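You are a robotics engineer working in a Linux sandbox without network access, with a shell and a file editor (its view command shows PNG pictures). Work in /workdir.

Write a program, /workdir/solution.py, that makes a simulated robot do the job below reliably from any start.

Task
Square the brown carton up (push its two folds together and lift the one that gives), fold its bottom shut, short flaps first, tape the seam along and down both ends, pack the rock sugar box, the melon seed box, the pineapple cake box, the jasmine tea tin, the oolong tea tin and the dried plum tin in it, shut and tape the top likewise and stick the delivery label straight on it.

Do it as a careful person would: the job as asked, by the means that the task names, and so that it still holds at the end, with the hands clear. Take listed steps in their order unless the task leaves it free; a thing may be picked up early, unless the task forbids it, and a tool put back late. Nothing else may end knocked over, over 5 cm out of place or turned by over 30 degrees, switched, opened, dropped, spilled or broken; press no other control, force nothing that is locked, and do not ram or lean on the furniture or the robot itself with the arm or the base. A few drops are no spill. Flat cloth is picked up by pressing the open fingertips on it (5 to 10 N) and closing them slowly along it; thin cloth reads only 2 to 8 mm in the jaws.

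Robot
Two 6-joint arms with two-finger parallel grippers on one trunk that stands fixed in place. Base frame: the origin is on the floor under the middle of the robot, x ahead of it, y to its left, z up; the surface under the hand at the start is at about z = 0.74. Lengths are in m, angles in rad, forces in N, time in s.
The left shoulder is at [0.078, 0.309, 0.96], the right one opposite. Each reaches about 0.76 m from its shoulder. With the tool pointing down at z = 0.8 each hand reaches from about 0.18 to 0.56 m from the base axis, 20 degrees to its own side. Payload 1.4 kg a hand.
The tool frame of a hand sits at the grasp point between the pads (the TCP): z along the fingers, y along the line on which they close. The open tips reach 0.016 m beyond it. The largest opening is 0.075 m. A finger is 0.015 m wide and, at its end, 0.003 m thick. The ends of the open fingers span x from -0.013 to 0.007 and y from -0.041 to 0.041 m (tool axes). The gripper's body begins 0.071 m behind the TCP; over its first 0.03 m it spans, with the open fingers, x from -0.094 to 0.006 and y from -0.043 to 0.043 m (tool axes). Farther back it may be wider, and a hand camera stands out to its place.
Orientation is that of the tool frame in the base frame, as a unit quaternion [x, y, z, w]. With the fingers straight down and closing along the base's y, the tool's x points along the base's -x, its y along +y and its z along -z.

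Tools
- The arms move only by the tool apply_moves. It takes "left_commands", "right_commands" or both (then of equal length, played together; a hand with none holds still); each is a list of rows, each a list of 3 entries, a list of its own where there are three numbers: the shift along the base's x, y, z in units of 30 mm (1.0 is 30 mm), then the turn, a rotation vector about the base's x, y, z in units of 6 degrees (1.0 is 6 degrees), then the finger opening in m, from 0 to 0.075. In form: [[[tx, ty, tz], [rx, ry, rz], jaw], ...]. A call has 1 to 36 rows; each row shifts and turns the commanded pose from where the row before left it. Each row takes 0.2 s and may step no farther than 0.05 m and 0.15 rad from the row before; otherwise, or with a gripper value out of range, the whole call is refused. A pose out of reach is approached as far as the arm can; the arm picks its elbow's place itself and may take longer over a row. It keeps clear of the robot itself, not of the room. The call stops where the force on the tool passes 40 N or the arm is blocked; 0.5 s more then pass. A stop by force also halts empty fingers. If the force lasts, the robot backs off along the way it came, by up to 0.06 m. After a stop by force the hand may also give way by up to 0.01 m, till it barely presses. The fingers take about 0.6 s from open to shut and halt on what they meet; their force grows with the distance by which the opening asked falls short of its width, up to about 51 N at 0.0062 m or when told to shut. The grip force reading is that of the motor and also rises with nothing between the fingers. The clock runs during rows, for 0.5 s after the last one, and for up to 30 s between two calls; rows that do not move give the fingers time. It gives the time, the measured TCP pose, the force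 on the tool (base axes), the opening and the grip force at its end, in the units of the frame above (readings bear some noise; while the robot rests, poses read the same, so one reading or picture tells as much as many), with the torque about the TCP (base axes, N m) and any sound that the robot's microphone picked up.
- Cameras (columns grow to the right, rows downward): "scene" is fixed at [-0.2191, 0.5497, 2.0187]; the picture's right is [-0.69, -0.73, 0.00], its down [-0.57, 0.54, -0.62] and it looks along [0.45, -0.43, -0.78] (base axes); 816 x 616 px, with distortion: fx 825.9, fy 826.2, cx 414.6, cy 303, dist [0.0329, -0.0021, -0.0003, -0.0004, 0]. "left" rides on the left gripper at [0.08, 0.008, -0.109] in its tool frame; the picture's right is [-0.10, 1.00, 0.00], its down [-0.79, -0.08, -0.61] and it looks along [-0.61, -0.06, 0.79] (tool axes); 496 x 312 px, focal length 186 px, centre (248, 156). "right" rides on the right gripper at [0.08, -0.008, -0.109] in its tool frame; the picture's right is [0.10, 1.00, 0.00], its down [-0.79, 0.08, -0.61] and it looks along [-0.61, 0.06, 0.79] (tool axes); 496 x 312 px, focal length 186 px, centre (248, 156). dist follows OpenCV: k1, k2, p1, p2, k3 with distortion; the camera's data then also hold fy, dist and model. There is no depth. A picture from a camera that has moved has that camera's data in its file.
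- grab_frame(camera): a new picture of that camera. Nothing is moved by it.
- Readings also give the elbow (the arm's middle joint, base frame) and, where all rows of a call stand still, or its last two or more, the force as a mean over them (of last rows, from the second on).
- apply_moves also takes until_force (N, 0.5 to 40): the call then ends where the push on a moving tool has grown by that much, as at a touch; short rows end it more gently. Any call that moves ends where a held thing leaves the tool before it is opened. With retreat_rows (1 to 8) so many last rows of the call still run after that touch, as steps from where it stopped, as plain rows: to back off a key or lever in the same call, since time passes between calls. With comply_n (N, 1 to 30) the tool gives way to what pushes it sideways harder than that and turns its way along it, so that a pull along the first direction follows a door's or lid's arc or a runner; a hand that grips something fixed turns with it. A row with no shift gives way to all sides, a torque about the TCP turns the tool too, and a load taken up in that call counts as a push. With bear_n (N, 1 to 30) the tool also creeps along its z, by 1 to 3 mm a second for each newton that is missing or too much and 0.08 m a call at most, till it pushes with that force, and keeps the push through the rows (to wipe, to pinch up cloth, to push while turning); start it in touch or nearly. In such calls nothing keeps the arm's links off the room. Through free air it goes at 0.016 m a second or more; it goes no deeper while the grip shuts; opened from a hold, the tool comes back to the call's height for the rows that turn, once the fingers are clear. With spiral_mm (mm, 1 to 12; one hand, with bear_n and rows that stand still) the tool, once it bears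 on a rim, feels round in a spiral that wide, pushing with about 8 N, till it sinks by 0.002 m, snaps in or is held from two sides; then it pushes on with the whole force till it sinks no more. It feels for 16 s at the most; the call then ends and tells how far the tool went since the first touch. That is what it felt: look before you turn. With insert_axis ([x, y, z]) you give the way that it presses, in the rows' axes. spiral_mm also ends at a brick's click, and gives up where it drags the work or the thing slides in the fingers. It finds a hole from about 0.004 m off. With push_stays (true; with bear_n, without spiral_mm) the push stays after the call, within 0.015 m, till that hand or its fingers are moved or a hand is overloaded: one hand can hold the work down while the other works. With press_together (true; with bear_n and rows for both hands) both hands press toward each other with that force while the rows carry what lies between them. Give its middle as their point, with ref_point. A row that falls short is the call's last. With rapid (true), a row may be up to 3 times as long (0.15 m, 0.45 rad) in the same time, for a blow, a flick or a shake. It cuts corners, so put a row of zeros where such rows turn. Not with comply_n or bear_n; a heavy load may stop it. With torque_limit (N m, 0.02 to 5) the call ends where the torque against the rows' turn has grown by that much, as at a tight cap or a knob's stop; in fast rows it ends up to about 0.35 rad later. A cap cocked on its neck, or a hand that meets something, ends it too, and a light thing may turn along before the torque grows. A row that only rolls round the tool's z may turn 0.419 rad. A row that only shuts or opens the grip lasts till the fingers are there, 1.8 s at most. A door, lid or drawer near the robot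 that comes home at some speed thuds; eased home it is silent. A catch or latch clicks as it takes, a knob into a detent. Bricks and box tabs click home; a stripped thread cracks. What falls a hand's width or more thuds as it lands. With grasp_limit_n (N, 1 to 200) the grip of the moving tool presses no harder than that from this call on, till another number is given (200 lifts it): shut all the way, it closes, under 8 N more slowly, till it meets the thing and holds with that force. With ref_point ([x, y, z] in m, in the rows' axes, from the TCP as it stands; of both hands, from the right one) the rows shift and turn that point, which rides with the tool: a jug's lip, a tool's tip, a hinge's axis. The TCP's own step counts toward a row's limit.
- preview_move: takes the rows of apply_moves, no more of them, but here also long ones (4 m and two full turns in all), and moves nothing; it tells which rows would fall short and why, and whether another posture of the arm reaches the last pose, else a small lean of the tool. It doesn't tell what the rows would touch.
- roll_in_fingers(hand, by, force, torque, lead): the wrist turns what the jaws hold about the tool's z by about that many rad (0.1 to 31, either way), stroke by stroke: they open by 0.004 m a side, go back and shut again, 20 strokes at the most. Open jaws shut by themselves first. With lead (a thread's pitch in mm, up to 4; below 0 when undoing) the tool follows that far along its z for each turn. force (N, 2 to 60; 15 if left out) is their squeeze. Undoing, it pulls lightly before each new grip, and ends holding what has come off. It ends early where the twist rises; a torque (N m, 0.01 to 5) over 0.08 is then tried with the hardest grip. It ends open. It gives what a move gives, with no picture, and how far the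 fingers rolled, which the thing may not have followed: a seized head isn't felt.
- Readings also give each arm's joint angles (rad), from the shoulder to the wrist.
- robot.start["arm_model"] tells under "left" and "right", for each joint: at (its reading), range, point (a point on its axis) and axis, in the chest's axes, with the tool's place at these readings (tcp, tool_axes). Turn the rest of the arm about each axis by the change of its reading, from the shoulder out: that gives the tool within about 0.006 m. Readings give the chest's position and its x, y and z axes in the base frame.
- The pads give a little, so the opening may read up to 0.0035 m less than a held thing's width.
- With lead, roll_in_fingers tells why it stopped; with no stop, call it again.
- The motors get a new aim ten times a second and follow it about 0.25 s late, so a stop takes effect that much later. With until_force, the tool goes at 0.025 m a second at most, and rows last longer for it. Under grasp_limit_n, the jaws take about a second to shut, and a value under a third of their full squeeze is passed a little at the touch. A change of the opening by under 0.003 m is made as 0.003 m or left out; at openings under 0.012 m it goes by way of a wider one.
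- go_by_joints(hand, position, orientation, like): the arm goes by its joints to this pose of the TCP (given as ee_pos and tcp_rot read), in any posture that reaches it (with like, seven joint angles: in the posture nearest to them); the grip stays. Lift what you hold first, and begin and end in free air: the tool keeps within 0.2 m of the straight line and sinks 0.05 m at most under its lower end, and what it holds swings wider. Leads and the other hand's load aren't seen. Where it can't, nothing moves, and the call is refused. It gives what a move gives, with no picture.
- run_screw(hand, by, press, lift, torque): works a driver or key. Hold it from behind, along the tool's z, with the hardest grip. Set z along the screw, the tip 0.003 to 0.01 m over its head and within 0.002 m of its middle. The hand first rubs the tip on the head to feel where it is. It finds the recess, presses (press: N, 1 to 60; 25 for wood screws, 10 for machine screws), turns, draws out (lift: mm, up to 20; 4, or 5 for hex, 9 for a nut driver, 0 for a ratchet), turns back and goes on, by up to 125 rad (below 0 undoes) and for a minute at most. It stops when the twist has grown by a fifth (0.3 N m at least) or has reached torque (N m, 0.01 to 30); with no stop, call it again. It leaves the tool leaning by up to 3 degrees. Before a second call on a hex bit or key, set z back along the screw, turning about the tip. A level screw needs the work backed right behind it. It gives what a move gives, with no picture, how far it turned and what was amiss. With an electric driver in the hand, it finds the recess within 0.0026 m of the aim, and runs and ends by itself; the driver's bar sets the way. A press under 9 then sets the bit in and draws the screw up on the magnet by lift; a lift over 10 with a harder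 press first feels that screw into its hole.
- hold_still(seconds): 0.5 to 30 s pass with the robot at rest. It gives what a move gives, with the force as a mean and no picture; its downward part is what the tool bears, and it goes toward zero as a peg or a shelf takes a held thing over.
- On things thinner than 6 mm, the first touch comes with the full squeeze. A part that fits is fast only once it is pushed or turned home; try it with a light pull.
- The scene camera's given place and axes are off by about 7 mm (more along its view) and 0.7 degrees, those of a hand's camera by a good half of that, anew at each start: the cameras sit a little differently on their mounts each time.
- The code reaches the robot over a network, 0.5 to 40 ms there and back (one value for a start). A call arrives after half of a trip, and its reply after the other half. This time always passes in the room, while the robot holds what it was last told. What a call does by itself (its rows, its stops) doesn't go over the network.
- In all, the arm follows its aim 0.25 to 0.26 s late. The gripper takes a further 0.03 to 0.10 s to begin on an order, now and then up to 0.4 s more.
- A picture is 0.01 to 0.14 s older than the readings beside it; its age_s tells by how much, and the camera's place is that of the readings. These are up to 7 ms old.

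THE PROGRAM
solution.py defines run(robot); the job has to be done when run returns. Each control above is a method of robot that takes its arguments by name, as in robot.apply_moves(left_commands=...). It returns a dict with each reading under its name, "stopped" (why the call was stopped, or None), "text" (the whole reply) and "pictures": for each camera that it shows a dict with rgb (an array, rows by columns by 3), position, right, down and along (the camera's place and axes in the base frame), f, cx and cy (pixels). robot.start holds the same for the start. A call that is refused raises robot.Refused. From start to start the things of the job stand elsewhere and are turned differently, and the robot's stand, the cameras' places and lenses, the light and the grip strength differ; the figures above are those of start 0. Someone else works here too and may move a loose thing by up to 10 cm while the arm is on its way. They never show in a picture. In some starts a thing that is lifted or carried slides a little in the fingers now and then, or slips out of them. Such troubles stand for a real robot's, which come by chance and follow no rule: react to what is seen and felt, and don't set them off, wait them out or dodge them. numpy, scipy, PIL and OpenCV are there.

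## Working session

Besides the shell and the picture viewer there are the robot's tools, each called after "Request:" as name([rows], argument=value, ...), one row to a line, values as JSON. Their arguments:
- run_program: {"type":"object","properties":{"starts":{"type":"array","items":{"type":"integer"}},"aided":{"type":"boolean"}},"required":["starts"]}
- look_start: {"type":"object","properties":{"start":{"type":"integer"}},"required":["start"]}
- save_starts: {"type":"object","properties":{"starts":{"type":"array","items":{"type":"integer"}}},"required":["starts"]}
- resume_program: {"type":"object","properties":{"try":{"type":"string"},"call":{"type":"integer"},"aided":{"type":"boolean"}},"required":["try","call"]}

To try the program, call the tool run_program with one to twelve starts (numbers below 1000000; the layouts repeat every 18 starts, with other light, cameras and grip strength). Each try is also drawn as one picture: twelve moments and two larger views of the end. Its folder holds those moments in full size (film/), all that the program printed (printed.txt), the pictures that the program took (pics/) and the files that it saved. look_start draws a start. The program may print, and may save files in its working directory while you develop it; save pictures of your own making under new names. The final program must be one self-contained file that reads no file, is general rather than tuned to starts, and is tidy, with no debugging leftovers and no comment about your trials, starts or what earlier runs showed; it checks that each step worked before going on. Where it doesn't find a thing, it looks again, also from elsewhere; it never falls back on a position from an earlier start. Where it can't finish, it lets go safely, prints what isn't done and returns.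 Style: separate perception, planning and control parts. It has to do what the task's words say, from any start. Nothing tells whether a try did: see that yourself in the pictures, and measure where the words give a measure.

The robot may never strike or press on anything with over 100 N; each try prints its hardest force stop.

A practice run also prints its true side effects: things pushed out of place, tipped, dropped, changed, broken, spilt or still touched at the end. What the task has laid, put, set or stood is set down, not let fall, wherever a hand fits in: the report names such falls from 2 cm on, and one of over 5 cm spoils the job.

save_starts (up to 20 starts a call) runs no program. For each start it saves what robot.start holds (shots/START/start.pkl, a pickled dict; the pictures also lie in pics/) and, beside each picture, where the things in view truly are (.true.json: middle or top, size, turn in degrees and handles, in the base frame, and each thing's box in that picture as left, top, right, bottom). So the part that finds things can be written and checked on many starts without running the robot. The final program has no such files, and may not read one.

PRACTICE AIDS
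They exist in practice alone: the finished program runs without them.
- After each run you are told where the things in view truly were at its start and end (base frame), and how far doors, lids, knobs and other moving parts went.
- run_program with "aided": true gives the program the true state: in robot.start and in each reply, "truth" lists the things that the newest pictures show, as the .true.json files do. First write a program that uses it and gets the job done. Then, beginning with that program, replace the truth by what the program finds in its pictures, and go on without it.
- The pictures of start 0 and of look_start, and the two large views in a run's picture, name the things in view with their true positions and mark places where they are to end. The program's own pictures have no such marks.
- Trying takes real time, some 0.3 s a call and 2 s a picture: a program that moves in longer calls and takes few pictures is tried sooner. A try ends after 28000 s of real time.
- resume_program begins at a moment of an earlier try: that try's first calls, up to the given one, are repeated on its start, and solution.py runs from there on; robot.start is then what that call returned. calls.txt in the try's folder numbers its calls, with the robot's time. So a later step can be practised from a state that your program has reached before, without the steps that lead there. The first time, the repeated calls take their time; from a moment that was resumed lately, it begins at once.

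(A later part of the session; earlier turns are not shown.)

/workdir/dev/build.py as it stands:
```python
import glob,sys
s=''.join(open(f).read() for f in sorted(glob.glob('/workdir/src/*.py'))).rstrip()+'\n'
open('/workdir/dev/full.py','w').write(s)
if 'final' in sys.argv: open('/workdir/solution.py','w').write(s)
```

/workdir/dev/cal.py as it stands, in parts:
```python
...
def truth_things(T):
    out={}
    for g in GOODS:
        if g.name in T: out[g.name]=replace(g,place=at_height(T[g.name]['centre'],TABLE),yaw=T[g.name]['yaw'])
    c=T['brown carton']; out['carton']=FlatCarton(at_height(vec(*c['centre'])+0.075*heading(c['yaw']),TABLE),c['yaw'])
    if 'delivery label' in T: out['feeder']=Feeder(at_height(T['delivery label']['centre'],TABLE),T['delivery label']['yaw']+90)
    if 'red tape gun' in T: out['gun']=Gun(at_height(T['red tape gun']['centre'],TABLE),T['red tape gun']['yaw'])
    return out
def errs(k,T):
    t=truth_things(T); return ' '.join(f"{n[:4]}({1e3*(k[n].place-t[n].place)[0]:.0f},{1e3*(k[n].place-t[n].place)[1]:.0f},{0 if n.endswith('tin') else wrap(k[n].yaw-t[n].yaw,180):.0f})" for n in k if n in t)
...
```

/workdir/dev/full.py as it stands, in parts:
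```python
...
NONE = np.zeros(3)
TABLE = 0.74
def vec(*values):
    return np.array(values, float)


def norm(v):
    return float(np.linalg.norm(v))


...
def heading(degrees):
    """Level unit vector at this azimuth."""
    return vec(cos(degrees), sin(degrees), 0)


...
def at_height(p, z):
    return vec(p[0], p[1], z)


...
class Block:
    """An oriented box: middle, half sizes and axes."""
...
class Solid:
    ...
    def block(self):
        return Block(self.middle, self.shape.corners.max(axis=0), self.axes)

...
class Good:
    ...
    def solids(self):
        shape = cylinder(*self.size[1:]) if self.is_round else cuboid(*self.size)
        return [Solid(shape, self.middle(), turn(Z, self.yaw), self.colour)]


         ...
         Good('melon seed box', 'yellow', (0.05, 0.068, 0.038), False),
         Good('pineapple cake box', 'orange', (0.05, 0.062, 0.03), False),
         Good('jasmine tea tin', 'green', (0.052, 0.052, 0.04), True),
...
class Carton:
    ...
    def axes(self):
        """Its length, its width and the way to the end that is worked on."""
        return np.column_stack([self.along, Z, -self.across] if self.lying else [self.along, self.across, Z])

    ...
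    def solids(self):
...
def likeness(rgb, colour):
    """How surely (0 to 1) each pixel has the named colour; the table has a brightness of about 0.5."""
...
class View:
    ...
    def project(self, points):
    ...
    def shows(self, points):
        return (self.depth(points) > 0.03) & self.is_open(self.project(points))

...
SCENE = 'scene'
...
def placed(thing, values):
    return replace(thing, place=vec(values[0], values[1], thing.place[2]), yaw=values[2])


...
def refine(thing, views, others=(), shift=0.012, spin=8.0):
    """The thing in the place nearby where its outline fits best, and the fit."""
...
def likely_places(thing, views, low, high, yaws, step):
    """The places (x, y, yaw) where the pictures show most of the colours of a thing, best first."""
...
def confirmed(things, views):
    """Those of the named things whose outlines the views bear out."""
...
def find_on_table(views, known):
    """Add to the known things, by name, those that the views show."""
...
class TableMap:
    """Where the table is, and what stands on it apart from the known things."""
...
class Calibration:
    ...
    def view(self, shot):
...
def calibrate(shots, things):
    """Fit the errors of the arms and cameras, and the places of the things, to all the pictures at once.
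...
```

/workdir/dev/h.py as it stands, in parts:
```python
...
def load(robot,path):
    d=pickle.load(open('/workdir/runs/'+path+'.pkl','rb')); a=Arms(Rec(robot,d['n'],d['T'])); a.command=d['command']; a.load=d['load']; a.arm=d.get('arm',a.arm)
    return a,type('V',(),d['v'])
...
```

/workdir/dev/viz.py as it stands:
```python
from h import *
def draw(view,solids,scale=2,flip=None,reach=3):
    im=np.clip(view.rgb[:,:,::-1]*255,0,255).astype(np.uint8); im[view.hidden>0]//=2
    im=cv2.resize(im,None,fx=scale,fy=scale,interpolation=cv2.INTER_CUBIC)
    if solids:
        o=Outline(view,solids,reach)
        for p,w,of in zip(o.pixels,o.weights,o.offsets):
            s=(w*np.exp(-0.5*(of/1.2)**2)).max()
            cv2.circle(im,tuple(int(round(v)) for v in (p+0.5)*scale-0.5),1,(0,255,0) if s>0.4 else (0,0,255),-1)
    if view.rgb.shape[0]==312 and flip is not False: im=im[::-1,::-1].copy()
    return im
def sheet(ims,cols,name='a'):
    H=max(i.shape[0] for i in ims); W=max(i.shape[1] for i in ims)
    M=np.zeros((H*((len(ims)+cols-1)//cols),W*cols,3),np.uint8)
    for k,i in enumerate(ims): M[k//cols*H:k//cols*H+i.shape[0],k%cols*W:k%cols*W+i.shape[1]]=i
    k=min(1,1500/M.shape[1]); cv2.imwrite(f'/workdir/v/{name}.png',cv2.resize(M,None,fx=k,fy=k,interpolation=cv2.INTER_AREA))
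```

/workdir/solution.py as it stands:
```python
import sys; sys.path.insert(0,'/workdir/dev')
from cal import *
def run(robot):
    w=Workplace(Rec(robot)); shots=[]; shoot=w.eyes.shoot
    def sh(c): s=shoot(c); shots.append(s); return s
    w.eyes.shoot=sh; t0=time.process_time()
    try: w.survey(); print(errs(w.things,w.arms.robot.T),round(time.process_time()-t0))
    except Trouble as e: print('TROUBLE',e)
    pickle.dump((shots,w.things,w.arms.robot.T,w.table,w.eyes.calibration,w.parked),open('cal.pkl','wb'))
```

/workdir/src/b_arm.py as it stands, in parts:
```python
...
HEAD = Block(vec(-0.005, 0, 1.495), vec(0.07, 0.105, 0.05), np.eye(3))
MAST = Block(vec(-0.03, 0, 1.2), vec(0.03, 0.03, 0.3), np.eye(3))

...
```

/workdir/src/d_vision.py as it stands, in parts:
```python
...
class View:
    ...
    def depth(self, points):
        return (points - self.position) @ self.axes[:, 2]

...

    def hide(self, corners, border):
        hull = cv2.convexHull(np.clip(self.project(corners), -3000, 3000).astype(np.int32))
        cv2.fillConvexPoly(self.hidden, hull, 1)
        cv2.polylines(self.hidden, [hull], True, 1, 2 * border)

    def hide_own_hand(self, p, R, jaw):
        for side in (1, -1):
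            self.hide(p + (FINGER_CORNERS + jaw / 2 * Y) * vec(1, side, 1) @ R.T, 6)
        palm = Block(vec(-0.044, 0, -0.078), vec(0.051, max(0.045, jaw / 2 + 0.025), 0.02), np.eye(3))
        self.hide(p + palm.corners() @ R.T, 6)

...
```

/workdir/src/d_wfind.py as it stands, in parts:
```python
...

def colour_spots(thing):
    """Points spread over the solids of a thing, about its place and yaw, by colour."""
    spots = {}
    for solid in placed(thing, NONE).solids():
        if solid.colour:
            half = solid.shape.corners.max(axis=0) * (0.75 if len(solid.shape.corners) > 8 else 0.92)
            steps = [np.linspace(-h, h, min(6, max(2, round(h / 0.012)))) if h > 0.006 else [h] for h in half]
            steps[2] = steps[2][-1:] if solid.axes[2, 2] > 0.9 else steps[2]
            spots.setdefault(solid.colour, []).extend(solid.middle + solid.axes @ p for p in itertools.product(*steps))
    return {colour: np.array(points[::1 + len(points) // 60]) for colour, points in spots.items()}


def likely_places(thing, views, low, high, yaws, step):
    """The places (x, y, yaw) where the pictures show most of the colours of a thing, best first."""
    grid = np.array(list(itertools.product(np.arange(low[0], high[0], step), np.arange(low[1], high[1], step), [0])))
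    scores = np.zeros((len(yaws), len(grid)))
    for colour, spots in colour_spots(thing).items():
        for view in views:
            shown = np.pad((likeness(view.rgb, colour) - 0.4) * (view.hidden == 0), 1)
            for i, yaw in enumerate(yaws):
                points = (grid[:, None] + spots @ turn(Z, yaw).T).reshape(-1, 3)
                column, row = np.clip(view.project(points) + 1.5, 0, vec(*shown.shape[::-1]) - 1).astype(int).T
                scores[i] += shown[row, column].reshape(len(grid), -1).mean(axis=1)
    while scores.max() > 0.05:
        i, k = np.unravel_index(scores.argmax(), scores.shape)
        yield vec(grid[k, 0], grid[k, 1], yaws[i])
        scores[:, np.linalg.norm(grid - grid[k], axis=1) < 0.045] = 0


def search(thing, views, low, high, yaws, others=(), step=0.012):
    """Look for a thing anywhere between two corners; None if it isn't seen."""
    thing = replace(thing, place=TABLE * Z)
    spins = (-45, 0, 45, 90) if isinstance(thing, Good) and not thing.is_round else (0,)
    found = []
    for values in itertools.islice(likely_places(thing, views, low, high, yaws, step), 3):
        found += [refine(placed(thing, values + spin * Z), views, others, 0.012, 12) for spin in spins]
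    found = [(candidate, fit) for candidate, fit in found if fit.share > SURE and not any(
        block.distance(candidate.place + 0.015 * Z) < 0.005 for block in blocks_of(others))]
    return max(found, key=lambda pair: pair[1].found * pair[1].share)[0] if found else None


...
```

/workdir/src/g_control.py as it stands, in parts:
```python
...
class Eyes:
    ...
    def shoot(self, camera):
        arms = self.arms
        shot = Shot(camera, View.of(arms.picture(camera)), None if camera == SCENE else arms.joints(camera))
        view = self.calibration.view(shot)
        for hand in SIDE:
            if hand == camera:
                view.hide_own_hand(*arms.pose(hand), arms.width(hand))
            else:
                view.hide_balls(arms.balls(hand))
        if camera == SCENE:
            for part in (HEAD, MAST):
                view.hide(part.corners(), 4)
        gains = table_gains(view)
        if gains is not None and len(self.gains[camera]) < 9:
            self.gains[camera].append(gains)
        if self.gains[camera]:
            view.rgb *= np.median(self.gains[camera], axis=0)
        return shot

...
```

View /workdir/v/a.png

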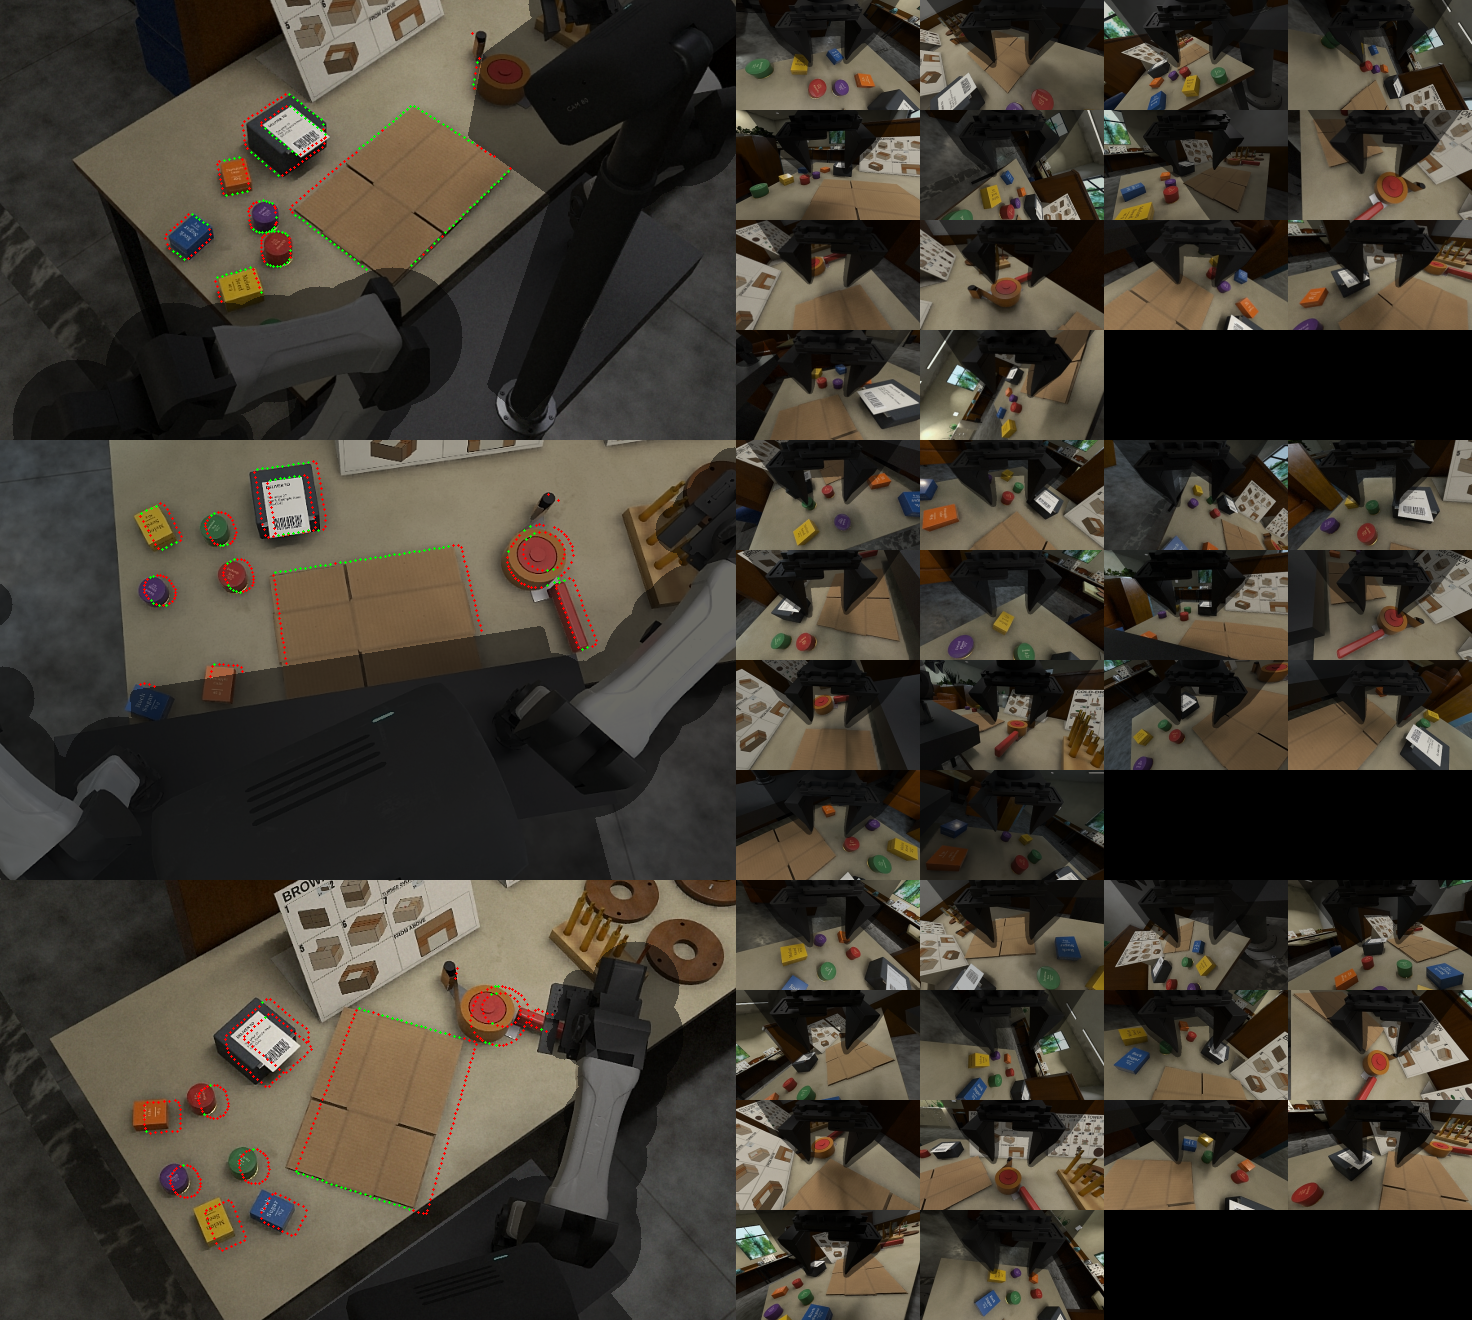

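```bash
cd /workdir; cat > dev/t8.py <<'E'
from cal import *
ims=[]
for st,name in ((0,'gun'),(10,'pineapple cake box'),(7,'gun')):
    shots,things,T,table,cal,parked=pickle.load(open(f'/workdir/runs/056_start{st}/cal.pkl','rb'))
    t=truth_things(T)
    k=find_on_table([shots[0].view],{}); print(st,errs(k,T))
    cal,k,ag=calibrate(shots,k); views=[cal.view(s) for s in shots]; print('  ',errs(k,T),ag)
    k=confirmed(k,views); print('  conf',[n[:4] for n in k])
    oth=[v for n,v in k.items() if n!=name]
    th=t[name]
    print('  truth',th.place,th.yaw, refine(th,views,oth)[1])
    lo,hi,yaws,step=((0.25, -0.85), (0.75, -0.25), np.arange(-180, 180, 12), 0.016) if name=='gun' else ((0.15, -0.3), (0.9, 0.55), [0], 0.01)
    for v in itertools.islice(likely_places(replace(th,place=TABLE*Z),views,lo,hi,yaws,step),4):
        c,f=refine(placed(th,v),views,oth,0.012,12); print('   ',v,f.values,round(f.share,2),f.points)
    for v in views:
        if v.shows(th.place[None]+0.02*Z)[0] and v.rgb.shape[0]==312 and len(ims)<4*(1+(0,10,7).index(st)): ims.append(draw(v,th.solids(),1))
sheet(ims,3)
E
cd dev; python3 t8.py
```

```text
0 cart(-5,-4,1) feed(-6,-2,-0) rock(-4,-4,-0) melo(-3,-4,-1) pine(-5,-3,-1) oolo(-3,-3,0) drie(-4,-3,0)
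   cart(-4,-3,0) feed(-4,-1,0) rock(-4,-1,0) melo(-3,-1,-1) pine(-4,-2,-0) oolo(-3,-1,0) drie(-3,-1,0) {'left': 7, 'right': 5, 'scene': 1}
  conf ['cart', 'feed', 'rock', 'melo', 'pine', 'oolo', 'drie']
  truth [ 0.433 -0.603  0.74 ] 5.0 Fit(values=array([ 0.432, -0.602,  5.508]), spread=array([0.   , 0.   , 0.206]), found=260.89830471209615, points=360)
    [ 0.506 -0.258 84.   ] [ 0.49  -0.251 92.294] 0.02 433
    [ 0.458 -0.258 72.   ] [ 0.459 -0.261 70.637] 0.03 437
    [   0.266   -0.658 -168.   ] [   0.262   -0.657 -173.398] 0.66 95
    [ 0.554 -0.258 96.   ] [ 0.561 -0.239 95.691] 0.03 421
10 cart(-1,11,1) gun(-4,14,-0) feed(-2,11,-0) melo(-2,11,-1) jasm(-1,11,0) drie(-1,12,0)
   cart(-0,0,0) gun(-1,2,0) feed(-1,1,0) melo(-2,1,1) jasm(-1,1,0) drie(-2,2,0) {'left': 7, 'right': 7, 'scene': 1}
  conf ['cart', 'gun', 'feed', 'melo', 'jasm', 'drie']
  truth [0.225 0.179 0.74 ] -103.0 Fit(values=array([   0.222,    0.182, -103.792]), spread=array([0.   , 0.   , 0.756]), found=75.1043609678956, points=129)
    [ 0.88 -0.04  0.  ] [ 0.854 -0.032  4.527] 0.24 98
    [ 0.89 -0.09  0.  ] [ 0.875 -0.1   -3.158] 0.14 85
    [ 0.83 -0.04  0.  ] [ 0.853 -0.03  -1.388] 0.27 95
    [0.43 0.55 0.  ] [0.437 0.549 0.034] 0.07 91
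7 cart(20,15,1) feed(17,17,0) rock(17,14,-0) melo(16,13,1) jasm(17,14,0) oolo(17,16,0) drie(26,13,0)
   cart(3,5,0) feed(2,7,-0) rock(1,6,0) melo(1,7,1) jasm(2,6,0) oolo(2,7,0) drie(1,7,0) {'left': 6, 'right': 7, 'scene': 1}
  conf ['cart', 'feed', 'rock', 'melo', 'jasm', 'oolo', 'drie']
  truth [ 0.438 -0.626  0.74 ] 30.0 Fit(values=array([ 0.443, -0.619, 30.777]), spread=array([0.   , 0.   , 0.213]), found=303.76282835822843, points=446)
    [ 0.506 -0.258 72.   ] [ 0.499 -0.29  75.401] 0.03 574
    [ 0.538 -0.29  84.   ] [ 0.535 -0.302 88.491] 0.05 562
    [ 0.49  -0.306 60.   ] [ 0.501 -0.307 62.218] 0.06 519
    [ 0.458 -0.258 48.   ] [ 0.457 -0.263 47.412] 0.03 617
```

View /workdir/v/a.png

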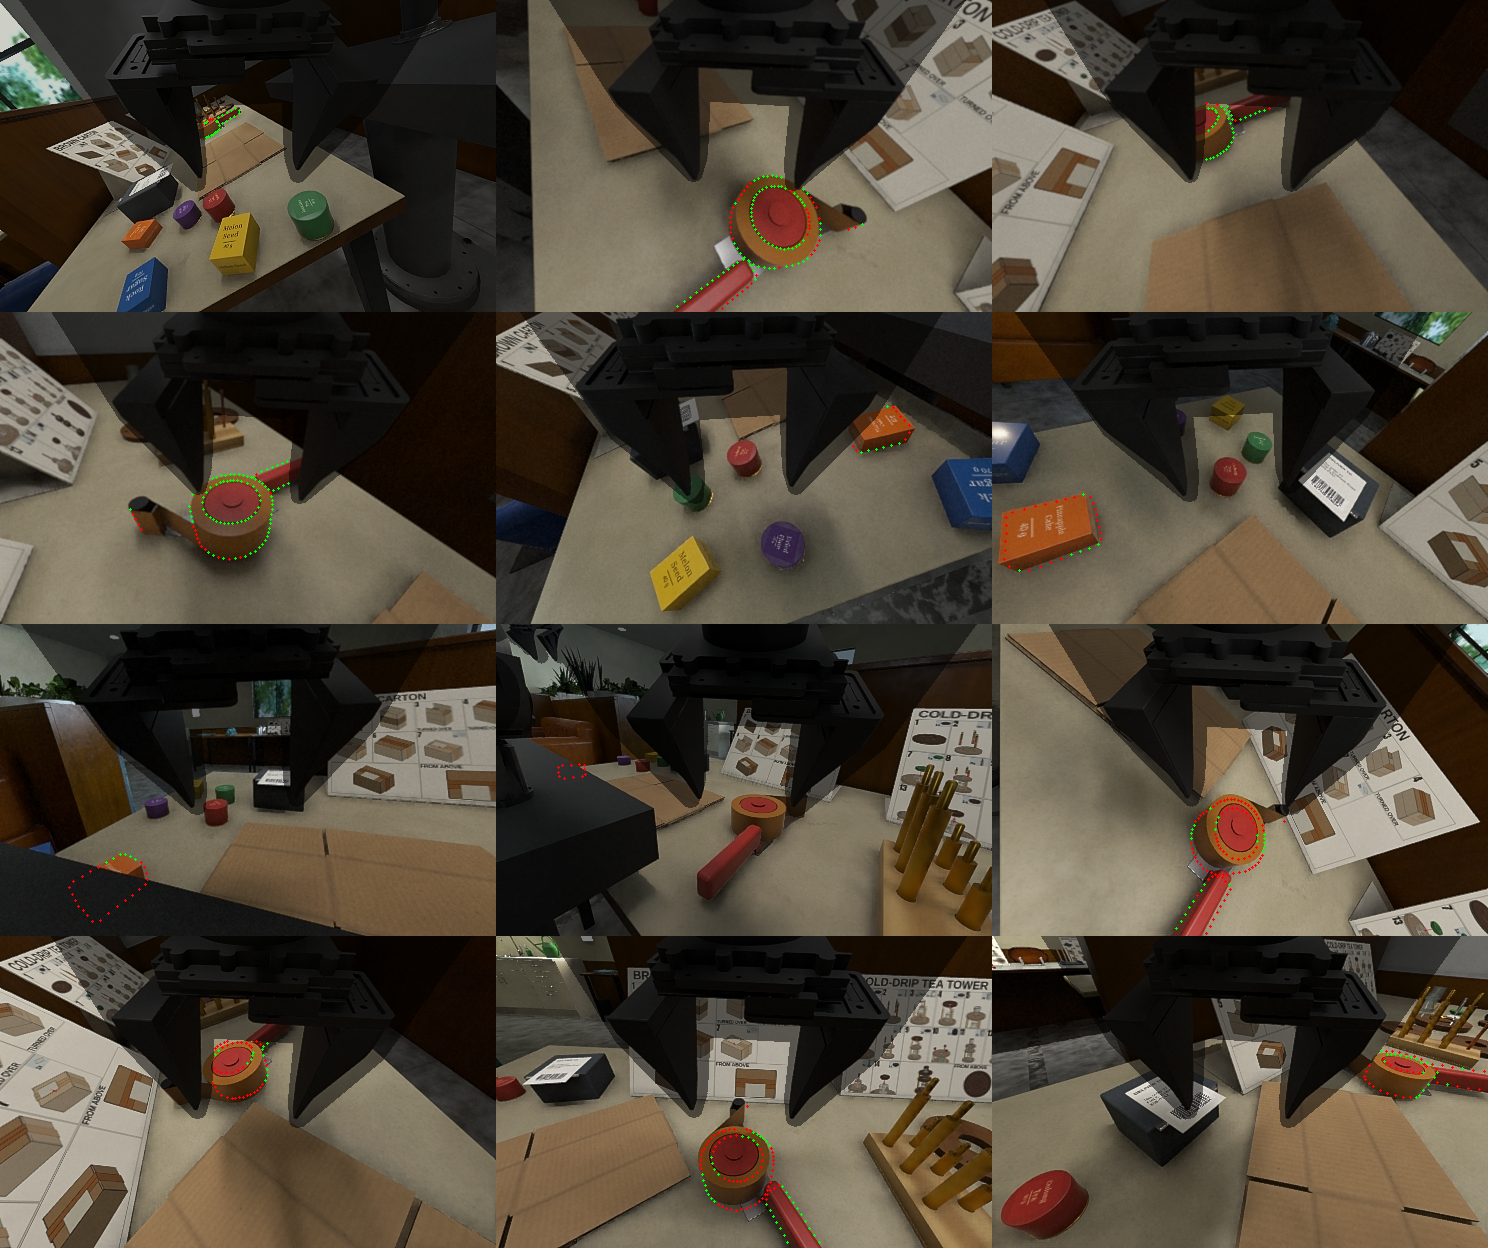

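```bash
cd /workdir; python3 - <<'E'
import re
p='src/d_wfind.py'; s=open(p).read()
a=s.index('def colour_spots'); b=s.index('def search')
s=s[:a]+'''def colour_spots(thing):
    """By colour: points spread over the solids of a thing and points on the table around it, about its place."""
    solids, spots = [solid for solid in placed(thing, NONE).solids() if solid.colour], {}
    for solid in solids:
        half = solid.shape.corners.max(axis=0) * (0.75 if len(solid.shape.corners) > 8 else 0.92)
        steps = [np.linspace(-h, h, min(6, max(2, round(h / 0.012)))) if h > 0.006 else [h] for h in half]
        steps[2] = steps[2][-1:] if solid.axes[2, 2] > 0.9 else steps[2]
        spots.setdefault(solid.colour, []).extend(solid.middle + solid.axes @ p for p in itertools.product(*steps))
    corners = np.vstack([solid.block().corners() for solid in solids])
    around = [at_height(corners[(corners @ heading(a)).argmax()] + 0.025 * heading(a), TABLE) for a in range(15, 360, 30)]
    return {colour: (np.array(points[::1 + len(points) // 40]), np.array(around)) for colour, points in spots.items()}


def likely_places(thing, views, low, high, yaws, step):
    """The places (x, y, yaw) where the pictures show all the colours of a thing and not around it, best first."""
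    grid = np.array(list(itertools.product(np.arange(low[0], high[0], step), np.arange(low[1], high[1], step), [0])))

    def mean_at(view, shown, spots):
        points = (grid[:, None] + spots).reshape(-1, 3)
        column, row = np.clip(view.project(points) + 1.5, 0, vec(*shown.shape[::-1]) - 1).astype(int).T
        return shown[row, column].reshape(len(grid), -1).mean(axis=1)

    by_colour = []
    for colour, (spots, around) in colour_spots(thing).items():
        by_colour.append(np.zeros((len(yaws), len(grid))))
        for view in views:
            own = likeness(view.rgb, colour)
            inside, outside = np.pad((own - 0.3) * (view.hidden == 0), 1), np.pad(own * (view.hidden == 0), 1)
            for i, R in enumerate(turn(Z, yaw) for yaw in yaws):
                by_colour[-1][i] += mean_at(view, inside, spots @ R.T) - 0.7 * mean_at(view, outside, around @ R.T)
    scores = np.mean(by_colour, axis=0) + np.min(by_colour, axis=0)
    while scores.max() > 0.05:
        i, k = np.unravel_index(scores.argmax(), scores.shape)
        yield vec(grid[k, 0], grid[k, 1], yaws[i])
        scores[:, np.linalg.norm(grid - grid[k], axis=1) < 0.045] = 0


'''+s[b:]
open(p,'w').write(s)
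E
python3 dev/build.py; cat > dev/t8.py <<'E'
from cal import *
for st in (0,10,7,12):
    shots,things,T,table,cal,parked=pickle.load(open(f'/workdir/runs/056_start{st}/cal.pkl','rb'))
    t=truth_things(T); t0=time.process_time()
    k=find_on_table([shots[0].view],{}); print(st,errs(k,T),round(time.process_time()-t0))
    for _ in range(2):
        cal,k,ag=calibrate(shots,k); views=[cal.view(s) for s in shots]
        k=find_on_table(views,confirmed(k,views)); print('  ',errs(k,T),len(k),ag,round(time.process_time()-t0))
    k2=find_on_table(views[1:],{}); print('  hand only',errs(k2,T),len(k2),round(time.process_time()-t0))
E
cd dev; python3 t8.py
```

```text
0 cart(-5,-4,1) feed(-6,-2,-0) rock(-4,-4,-0) melo(-3,-4,-1) pine(-5,-3,-1) oolo(-3,-3,0) drie(-4,-3,0) 7
   cart(-4,-3,0) feed(-4,-1,0) rock(-4,-1,0) melo(-3,-1,-1) pine(-4,-1,-0) oolo(-3,-1,0) drie(-3,-1,0) gun(-1,1,1) jasm(-3,0,0) 9 {'left': 7, 'right': 5, 'scene': 1} 13
   cart(-3,-3,0) feed(-4,-1,0) rock(-4,-1,0) melo(-4,-1,-0) pine(-4,-1,0) oolo(-3,-1,0) drie(-3,-1,0) gun(-0,1,1) jasm(-3,-0,0) 9 {'left': 7, 'right': 7, 'scene': 1} 18
  hand only cart(-3,-4,0) gun(-1,1,1) feed(-4,-1,0) rock(-4,-1,0) melo(-3,-1,-0) pine(-4,-1,-0) jasm(-3,-0,0) oolo(-3,-1,0) drie(-3,-1,0) 9 25
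10 cart(-1,11,1) gun(-4,14,-0) feed(-2,11,-0) melo(-2,11,-1) pine(-1,10,2) jasm(-1,11,0) drie(-1,12,0) 1
   cart(-0,1,0) gun(-1,2,0) feed(-1,2,0) melo(-2,2,1) pine(-2,2,-1) jasm(-1,2,0) drie(-1,2,0) rock(-2,3,-1) oolo(-1,2,0) 9 {'left': 7, 'right': 7, 'scene': 1} 6
   cart(-0,0,0) gun(-2,2,0) feed(-1,1,0) melo(-2,1,1) pine(-2,2,-1) jasm(-1,1,0) drie(-1,1,0) rock(-2,2,-1) oolo(-1,1,0) 9 {'left': 7, 'right': 7, 'scene': 1} 10
  hand only cart(-1,0,0) feed(-1,1,0) rock(-2,3,-1) melo(-2,1,1) jasm(-1,1,0) oolo(-1,1,0) drie(-1,1,0) 7 17
7 cart(20,15,1) gun(20,20,0) feed(17,17,0) rock(17,14,1) melo(16,14,1) pine(16,18,2) jasm(17,14,0) oolo(17,16,0) drie(26,13,0) 1
   cart(3,5,0) gun(3,8,1) feed(1,7,-0) rock(1,6,0) melo(1,6,1) pine(-1,8,0) jasm(1,6,0) oolo(1,7,0) drie(-0,7,0) 9 {'left': 6, 'right': 7, 'scene': 1} 5
   cart(1,4,0) gun(1,7,1) feed(-1,6,-0) rock(-1,6,0) melo(-0,6,1) pine(-2,7,0) jasm(0,5,0) oolo(-0,6,0) drie(-1,6,0) 9 {'left': 6, 'right': 7, 'scene': 1} 10
  hand only cart(2,4,0) feed(-1,5,-0) rock(-1,6,0) melo(-0,6,1) pine(-2,7,-0) jasm(0,5,0) oolo(-0,6,0) drie(-1,7,0) 8 16
12 cart(-5,1,-0) gun(-8,0,0) rock(-1,-0,-1) melo(-2,0,0) pine(-2,-1,-1) jasm(-2,-1,0) oolo(-3,-3,0) drie(-1,-3,0) 1
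   cart(-1,-1,-0) gun(-3,0,1) rock(1,2,-0) melo(1,2,-1) pine(1,1,-1) jasm(1,1,0) oolo(0,1,0) drie(2,1,0) feed(0,-0,0) 9 {'left': 7, 'right': 7, 'scene': 1} 6
   cart(-1,-1,-0) gun(-2,1,1) rock(1,2,-0) melo(1,2,-1) pine(1,1,-1) jasm(1,1,0) oolo(1,1,0) drie(2,1,0) feed(0,-0,0) 9 {'left': 7, 'right': 7, 'scene': 1} 11
  hand only cart(-1,-1,-0) gun(-2,0,0) feed(0,-0,0) rock(1,2,-0) melo(1,2,-0) pine(1,1,-1) jasm(1,1,0) oolo(0,1,0) drie(2,1,0) 9 18
```

```bash
cd /workdir; python3 - <<'E'
p='src/d_vision.py'; s=open(p).read()
s=s.replace('''    def hide(self, corners, border):
        hull = cv2.convexHull(np.clip(self.project(corners), -3000, 3000).astype(np.int32))
        cv2.fillConvexPoly(self.hidden, hull, 1)
        cv2.polylines(self.hidden, [hull], True, 1, 2 * border)
''','''    def hide(self, corners, border):
        """Mark as hidden what a convex body with these corners covers."""
        ahead = list(zip(corners, self.depth(corners) - 0.01))
        points = [p for p, d in ahead if d > 0]
        points += [p + (q - p) * d / (d - e) for p, d in ahead for q, e in ahead if d > 0 >= e]
        if points:
            hull = cv2.convexHull(self.project(np.array(points)).astype(np.int32))
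            cv2.fillConvexPoly(self.hidden, hull, 1)
            cv2.polylines(self.hidden, [hull], True, 1, 2 * border)
''')
open(p,'w').write(s)
p='src/g_control.py'; s=open(p).read()
s=s.replace('''        if camera == SCENE:
            for part in (HEAD, MAST):
                view.hide(part.corners(), 4)
''','''        for part in (HEAD, MAST, TRUNK):
            view.hide(part.corners(), 4)
''')
open(p,'w').write(s)
p='src/b_arm.py'; s=open(p).read()
s=s.replace('''MAST = Block(''','''TRUNK = Block(vec(0, 0, 0.86), vec(0.17, 0.4, 0.04), np.eye(3))
MAST = Block(''')
open(p,'w').write(s)
E
python3 dev/build.py; cat > dev/t8.py <<'E'
from cal import *
ims=[]
for st in (10,7):
    shots,things,T,table,cal,parked=pickle.load(open(f'/workdir/runs/056_start{st}/cal.pkl','rb'))
    t=truth_things(T); t0=time.process_time()
    k=find_on_table([shots[0].view],{})
    cal,k,ag=calibrate(shots,k); views=[cal.view(s) for s in shots]; k=find_on_table(views,k)
    for v in views:
        b=v.hidden.sum(); v.hide(TRUNK.corners(),4)
        if v.hidden.sum()>b+3000 and st==10: ims.append(cv2.resize(draw(replace(v,rgb=v.rgb**0.5),[],1),(496,312)))
    th=t['gun']
    for v in itertools.islice(likely_places(replace(th,place=TABLE*Z),views[1:],(0.25, -0.85), (0.75, -0.25), np.arange(-180, 180, 12), 0.016),3):
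        c,f=refine(placed(th,v),views[1:],[],0.012,12); print('   ',th.place,th.yaw,v,f.values,round(f.share,2),f.points)
    tm=TableMap(views,k.values())
    im=np.dstack([tm.top*120,tm.taken*255,np.clip(tm.room*1500,0,255)]).astype(np.uint8)[::-1,::-1]
    ims.append(cv2.resize(im,(496,272),interpolation=cv2.INTER_NEAREST))
sheet(ims,3)
E
cd dev; python3 t8.py
```

```text
    [ 0.333 -0.453  0.74 ] 5.0 [ 0.41  -0.434  0.   ] [ 0.429 -0.436  7.891] 0.16 220
```

View /workdir/v/a.png

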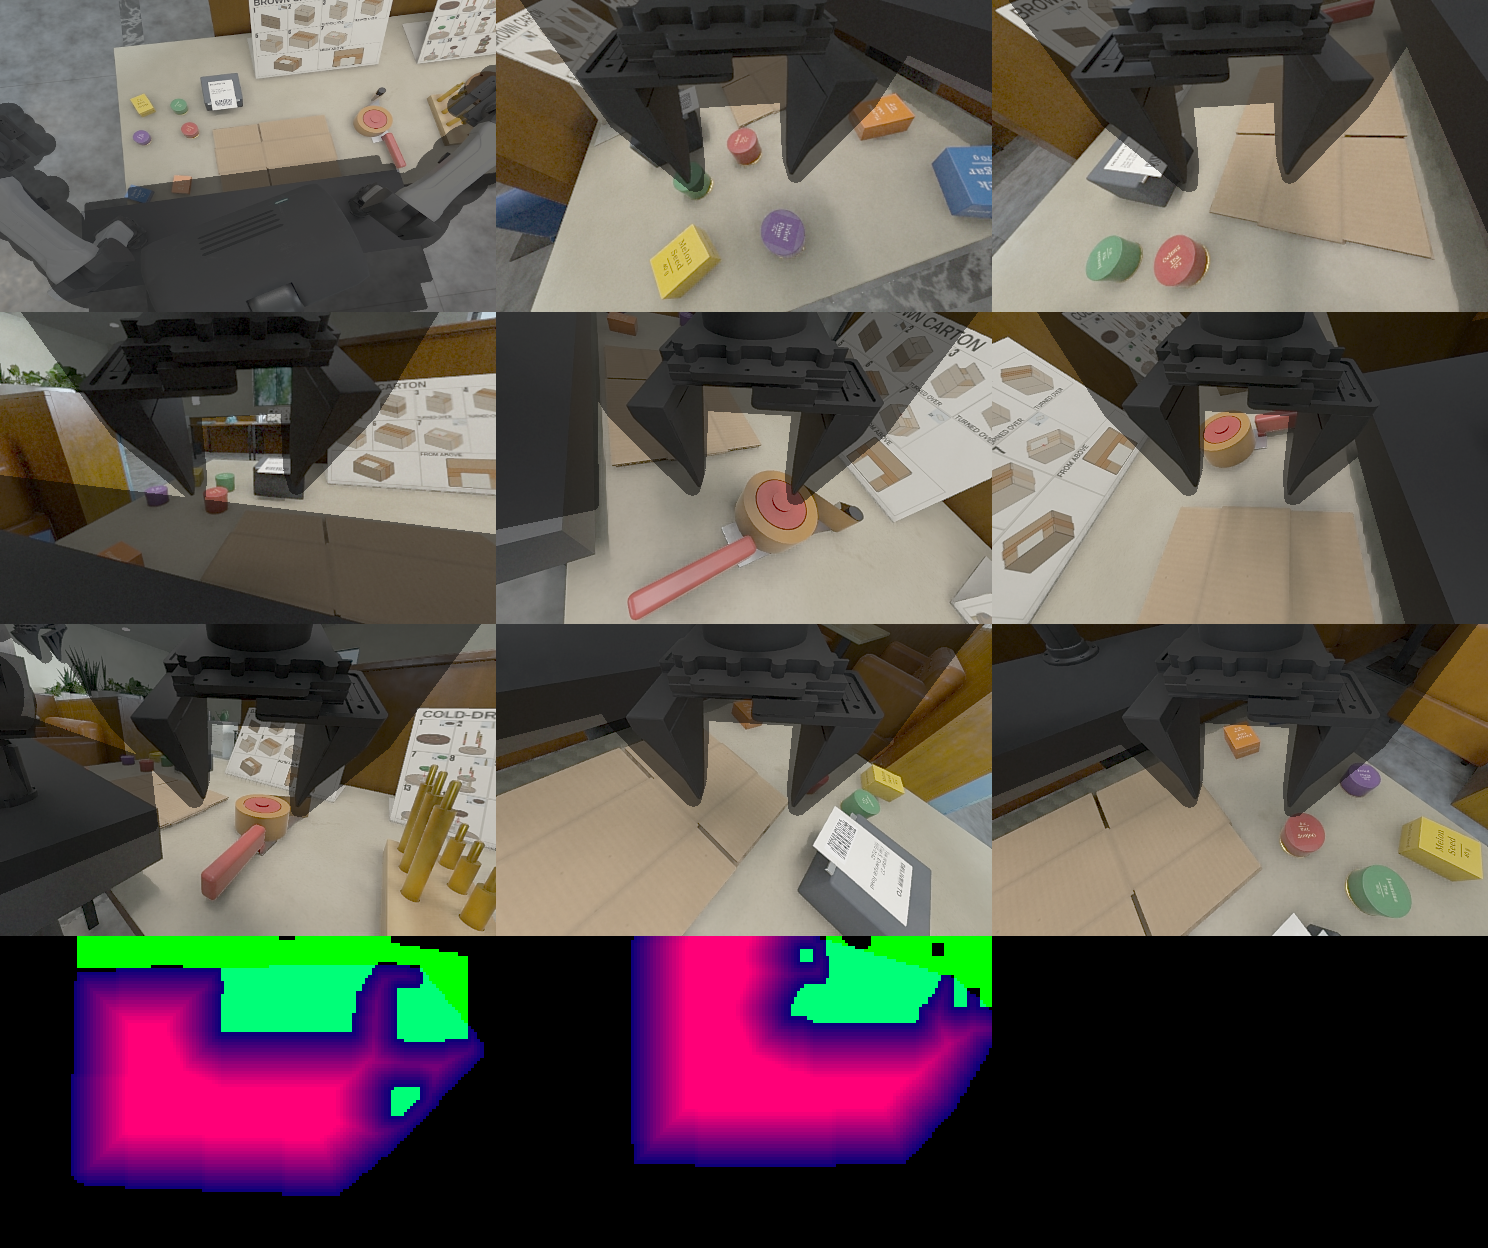

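```bash
cd /workdir; python3 - <<'E'
p='src/d_wfind.py'; s=open(p).read()
s=s.replace("solids, spots = [solid for solid in placed(thing, NONE).solids() if solid.colour], {}","solids, spots = [s for s in placed(thing, NONE).solids() if s.colour and s.block().half[0] > 0.02], {}")
open(p,'w').write(s)
p='src/b_arm.py'; s=open(p).read()
s=s.replace("vec(0.17, 0.4, 0.04)","vec(0.15, 0.4, 0.04)")
open(p,'w').write(s)
E
python3 dev/build.py; cd dev; python3 t8.py; cd ..; cat runs/047_start0/solution.py; cat runs/050_start0/solution.py | head -60
```

```text
    [ 0.333 -0.453  0.74 ] 5.0 [ 0.33 -0.45 12.  ] [ 0.332 -0.451  5.379] 0.77 312
    [ 0.333 -0.453  0.74 ] 5.0 [ 0.282 -0.466 12.   ] [ 0.296 -0.453  6.351] 0.18 321
    [ 0.333 -0.453  0.74 ] 5.0 [ 0.378 -0.434 12.   ] [ 0.332 -0.451  5.403] 0.76 310
    [ 0.438 -0.626  0.74 ] 30.0 [ 0.506 -0.578 12.   ] [ 0.508 -0.583 28.889] 0.16 361
    [ 0.438 -0.626  0.74 ] 30.0 [   0.362   -0.738 -108.   ] [   0.361   -0.738 -119.853] 0.12 199
    [ 0.438 -0.626  0.74 ] 30.0 [ 0.458 -0.61  24.   ] [ 0.441 -0.618 30.743] 0.76 366
import sys; sys.path.insert(0,'/workdir/dev')
from h import *
def squeeze_R(hand,e,lean,fwd):
    n=SIDE[hand]*e; f=np.cross(Z,e)
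    z=n*sin(lean)+cos(lean)*(-Z*cos(fwd)+f*sin(fwd))
    R=frame(z,n); return R if R[:,1]@np.cross(Z,z)>0 else frame(z,-n)
def cf(a):
    c=a.robot.T['brown carton']; e=heading(c['yaw']); f=np.cross(Z,e); return at_height(vec(*c['centre'])+0.076*f,TABLE),e,f
def run(robot):
    a,_=load(robot,'043_start0/a'); C,e,f=cf(a)
    def both(P,gap,F,fwd=45,up=0): return {h:fingertip(P-SIDE[h]*e*(0.1165+gap),squeeze_R(h,e,42,fwd),F*SIDE[h]*e+up*Z) for h in SIDE}
    def go(*ws,speed=0.06): a.follow(speed,2,**{h:[w[h] for w in ws]+[ws[-1][h]] for h in SIDE})
    def show(t): print(t,state(a,''),*[((a.force(h)@np.array([e,f,Z]).T).round(1),((a.tip(h)-C)@np.array([e,f,Z]).T*1e3).round()) for h in SIDE])
    G=C+0.112*Z
    for stage,(back,high,f0) in enumerate(((0.076,0.112,65),(0.067,0.076,60))):
        go(both(G,0.015,0,f0),speed=0.1); go(both(G,0,3,f0),both(G,0,9,f0)); show('grip')
        r=math.hypot(back,high); e0=math.degrees(math.atan2(high,-back)); turn_by=f0-5
        end=C+(0.0 if stage else -0.02)*f; E=end-high*f; P1=E+r*(cos(e0-turn_by)*f+sin(e0-turn_by)*Z)
        go(*[both(at_height(G+(P1-G)*t,TABLE+r*sin(e0-turn_by*t)+0.008),0,9,f0-turn_by*t,0.7) for t in (0.2,0.4,0.6,0.8,1)]); show('air')
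        for el in np.linspace(e0-turn_by,e0-90,3):
            P=E+r*(cos(el)*f+sin(el)*Z); go(both(P,0,9,5,-2)); show(round(el))
        go(both(P,0,0,5),both(P,0.015,0,5)); grab(a,'scene'); show('free'); G=P
    go(both(P+0.1*Z,0.05,0,20)); grab(a,'scene'); show('end'); save(a,'a')
import sys; sys.path.insert(0,'/workdir/dev')
from h import *
def cf(a):
    c=a.robot.T['brown carton']; e=heading(c['yaw']); f=np.cross(Z,e); return at_height(vec(*c['centre'])-0.0765*f,TABLE),e,f
def run(robot):
    a,_=load(robot,'048_start0/a'); C,e,f=cf(a); h='right'
    box=[standing_block(vec(0.419,-0.143),(0.227,0.156,0.18),-81)]+things(a)
    az=azimuth(-e)
    def W(x,y,z,pitch,jaw): return Waypoint(C-x*e+y*f+z*Z,aim(az,pitch),jaw)
    travel(a,h,W(0.04,0,0.22,70,0.03),box); grab(a,h)
    a.go(h,W(0.04,0,0.15,70,0.03),W(0.035,0,0.12,70,0.03)); a.go(h,W(0.035,0,0.05,70,0.03),speed=0.05); grab(a,h); print(cf(a)[0]-C,state(a,''))
    save(a,'a')
    def rel(): c=cf(a); d=a.pose(h)[0]-c[0]; return (np.array([-d@c[1],d@c[2]])*1e3).round(), round(azimuth(c[1]))
    for jaw in (0.03,0.06):
        a.grip(h,jaw)
        for y in (0.045,-0.045,0):
            a.go(h,W(0.035,y,0.05,70,jaw),speed=0.04); print(jaw,y,rel())
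    a.grip(h,0.03)
    for x in (0.085,-0.015,0.035):
        a.go(h,W(x,0,0.05,70,0.03),speed=0.04); print(x,rel())
    grab(a,'scene')
```

```bash
cd /workdir; wc -l dev/t[1-7].py dev/k*.py; cat dev/t7.py; cat dev/t6.py; cat dev/lay.py | head -40
```

```text
  19 dev/t1.py
  21 dev/t2.py
  14 dev/t3.py
  17 dev/t4.py
  21 dev/t5.py
   9 dev/t6.py
  15 dev/t7.py
  23 dev/k0.py
  11 dev/k1.py
 150 total
import lib,time
from full import *
rng=np.random.default_rng(0)
for h in SIDE:
    for i in range(3):
        q=rng.uniform(vec(-1,0,0.5,-1,0.5,-1.5),vec(1,1,2,1,2.5,1.5)); p,R=forward(h,q); p2,R2=lib.fk(h,q)
        F=rng.normal(0,5,3); w=fingertip(p+R@TIP,R,F); a=forward(h,w.joints(h)[0])[0]
        try: b=lib.tip(h,p+R@TIP,R,F)[0]
        except ValueError: b=a
        print(norm(p-p2),norm(R-R2),norm(inverse(h,p,R)[0]-q),norm(a-b))
    print(forward(h,PARKED[h]))
sp=Space(LEFT,[standing_block(vec(0.42,-0.15),(0.22,0.15,0.25),-60)])
t=time.time(); [sp.clearance(PARKED[LEFT],0.075) for i in range(1000)]; print(time.time()-t)
a=inverse(LEFT,vec(0.3,0.1,0.8),aim(-30,80))[0]; b=inverse(LEFT,vec(0.54,-0.05,0.85),aim(-40,50))[0]
t=time.time(); print(np.round(plan_travel(sp,a,b,0.075),2),time.time()-t)
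from lib import *
pg,Rg,log=pickle.load(open('/workdir/runs/005_start3/log.pkl','rb'))
print(pg,Rg)
A=[];y=[]
for r,cmd,g in log:
    R=Rot.from_quat(r['right_tcp_rot']).as_matrix(); F=np.array(r['right_ft_force']); T=np.array(r['right_ft_torque'])
    G=R@Rg.T; Fg=G.T@V(0,0,-4.3); A.append(-np.array([[0,-Fg[2],Fg[1]],[Fg[2],0,-Fg[0]],[-Fg[1],Fg[0],0]])); y.append(G.T@T)
    print(F,T,r['right_width'])
c=np.linalg.lstsq(np.vstack(A),np.concatenate(y),rcond=None)[0]; print('com from tcp',c,'gun frame',c+pg+V(0.1425,-0.0515,0))
from lib import *
import json,glob
import cv2
ims=[]
for s in range(18):
    T={}
    for f in glob.glob(f'/workdir/shots/{s}/pics/*.true.json'):
        for t in json.load(open(f))['things']: T[t['name']]=t
    pic=loadpic(f'/workdir/shots/{s}/pics/000_scene')
    res=0.004; im=ortho(pic,V(0.5,-0.15,TABLE),-Y,-X,300,200,res)[:,:,::-1].copy()
    im=(255*(im/255.)**0.7).astype(np.uint8)
    def px(p): return (int(150-(p[1]+0.15)/res),int(100-(p[0]-0.5)/res))
    for k,t in T.items():
        if 'size' in t and 'centre' in t:
            e=hd(t['yaw']); f=np.cross(Z,e); c=V(*t['centre']); a,b=t['size'][0]/2,t['size'][1]/2
            if k=='brown carton': c=c+0.075*e; a,b=0.185,0.125
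            cv2.polylines(im,[np.array([px(c+i*a*e+j*b*f) for i,j in ((1,1),(1,-1),(-1,-1),(-1,1))])],True,(0,255,255),1)
    for x in (0.2,0.4,0.6,0.8): cv2.line(im,px((x,0.45)),px((x,0.42)),(0,0,255))
    for y in (0.3,0,-0.3,-0.6): cv2.line(im,px((0.1,y)),px((0.13,y)),(0,0,255))
    c=T.get('brown carton',{'centre':[0,0],'yaw':0}); cv2.putText(im,f"{s} {c['centre'][0]:.2f},{c['centre'][1]:.2f} {c['yaw']:.0f}",(2,12),0,0.45,(255,255,255),1); ims.append(im)
cv2.imwrite('/workdir/v/a.png',np.vstack([np.hstack(ims[i:i+6]) for i in (0,6,12)]))
```

```bash
cd /workdir; python3 dev/lay.py
```

```text
(no output)
```

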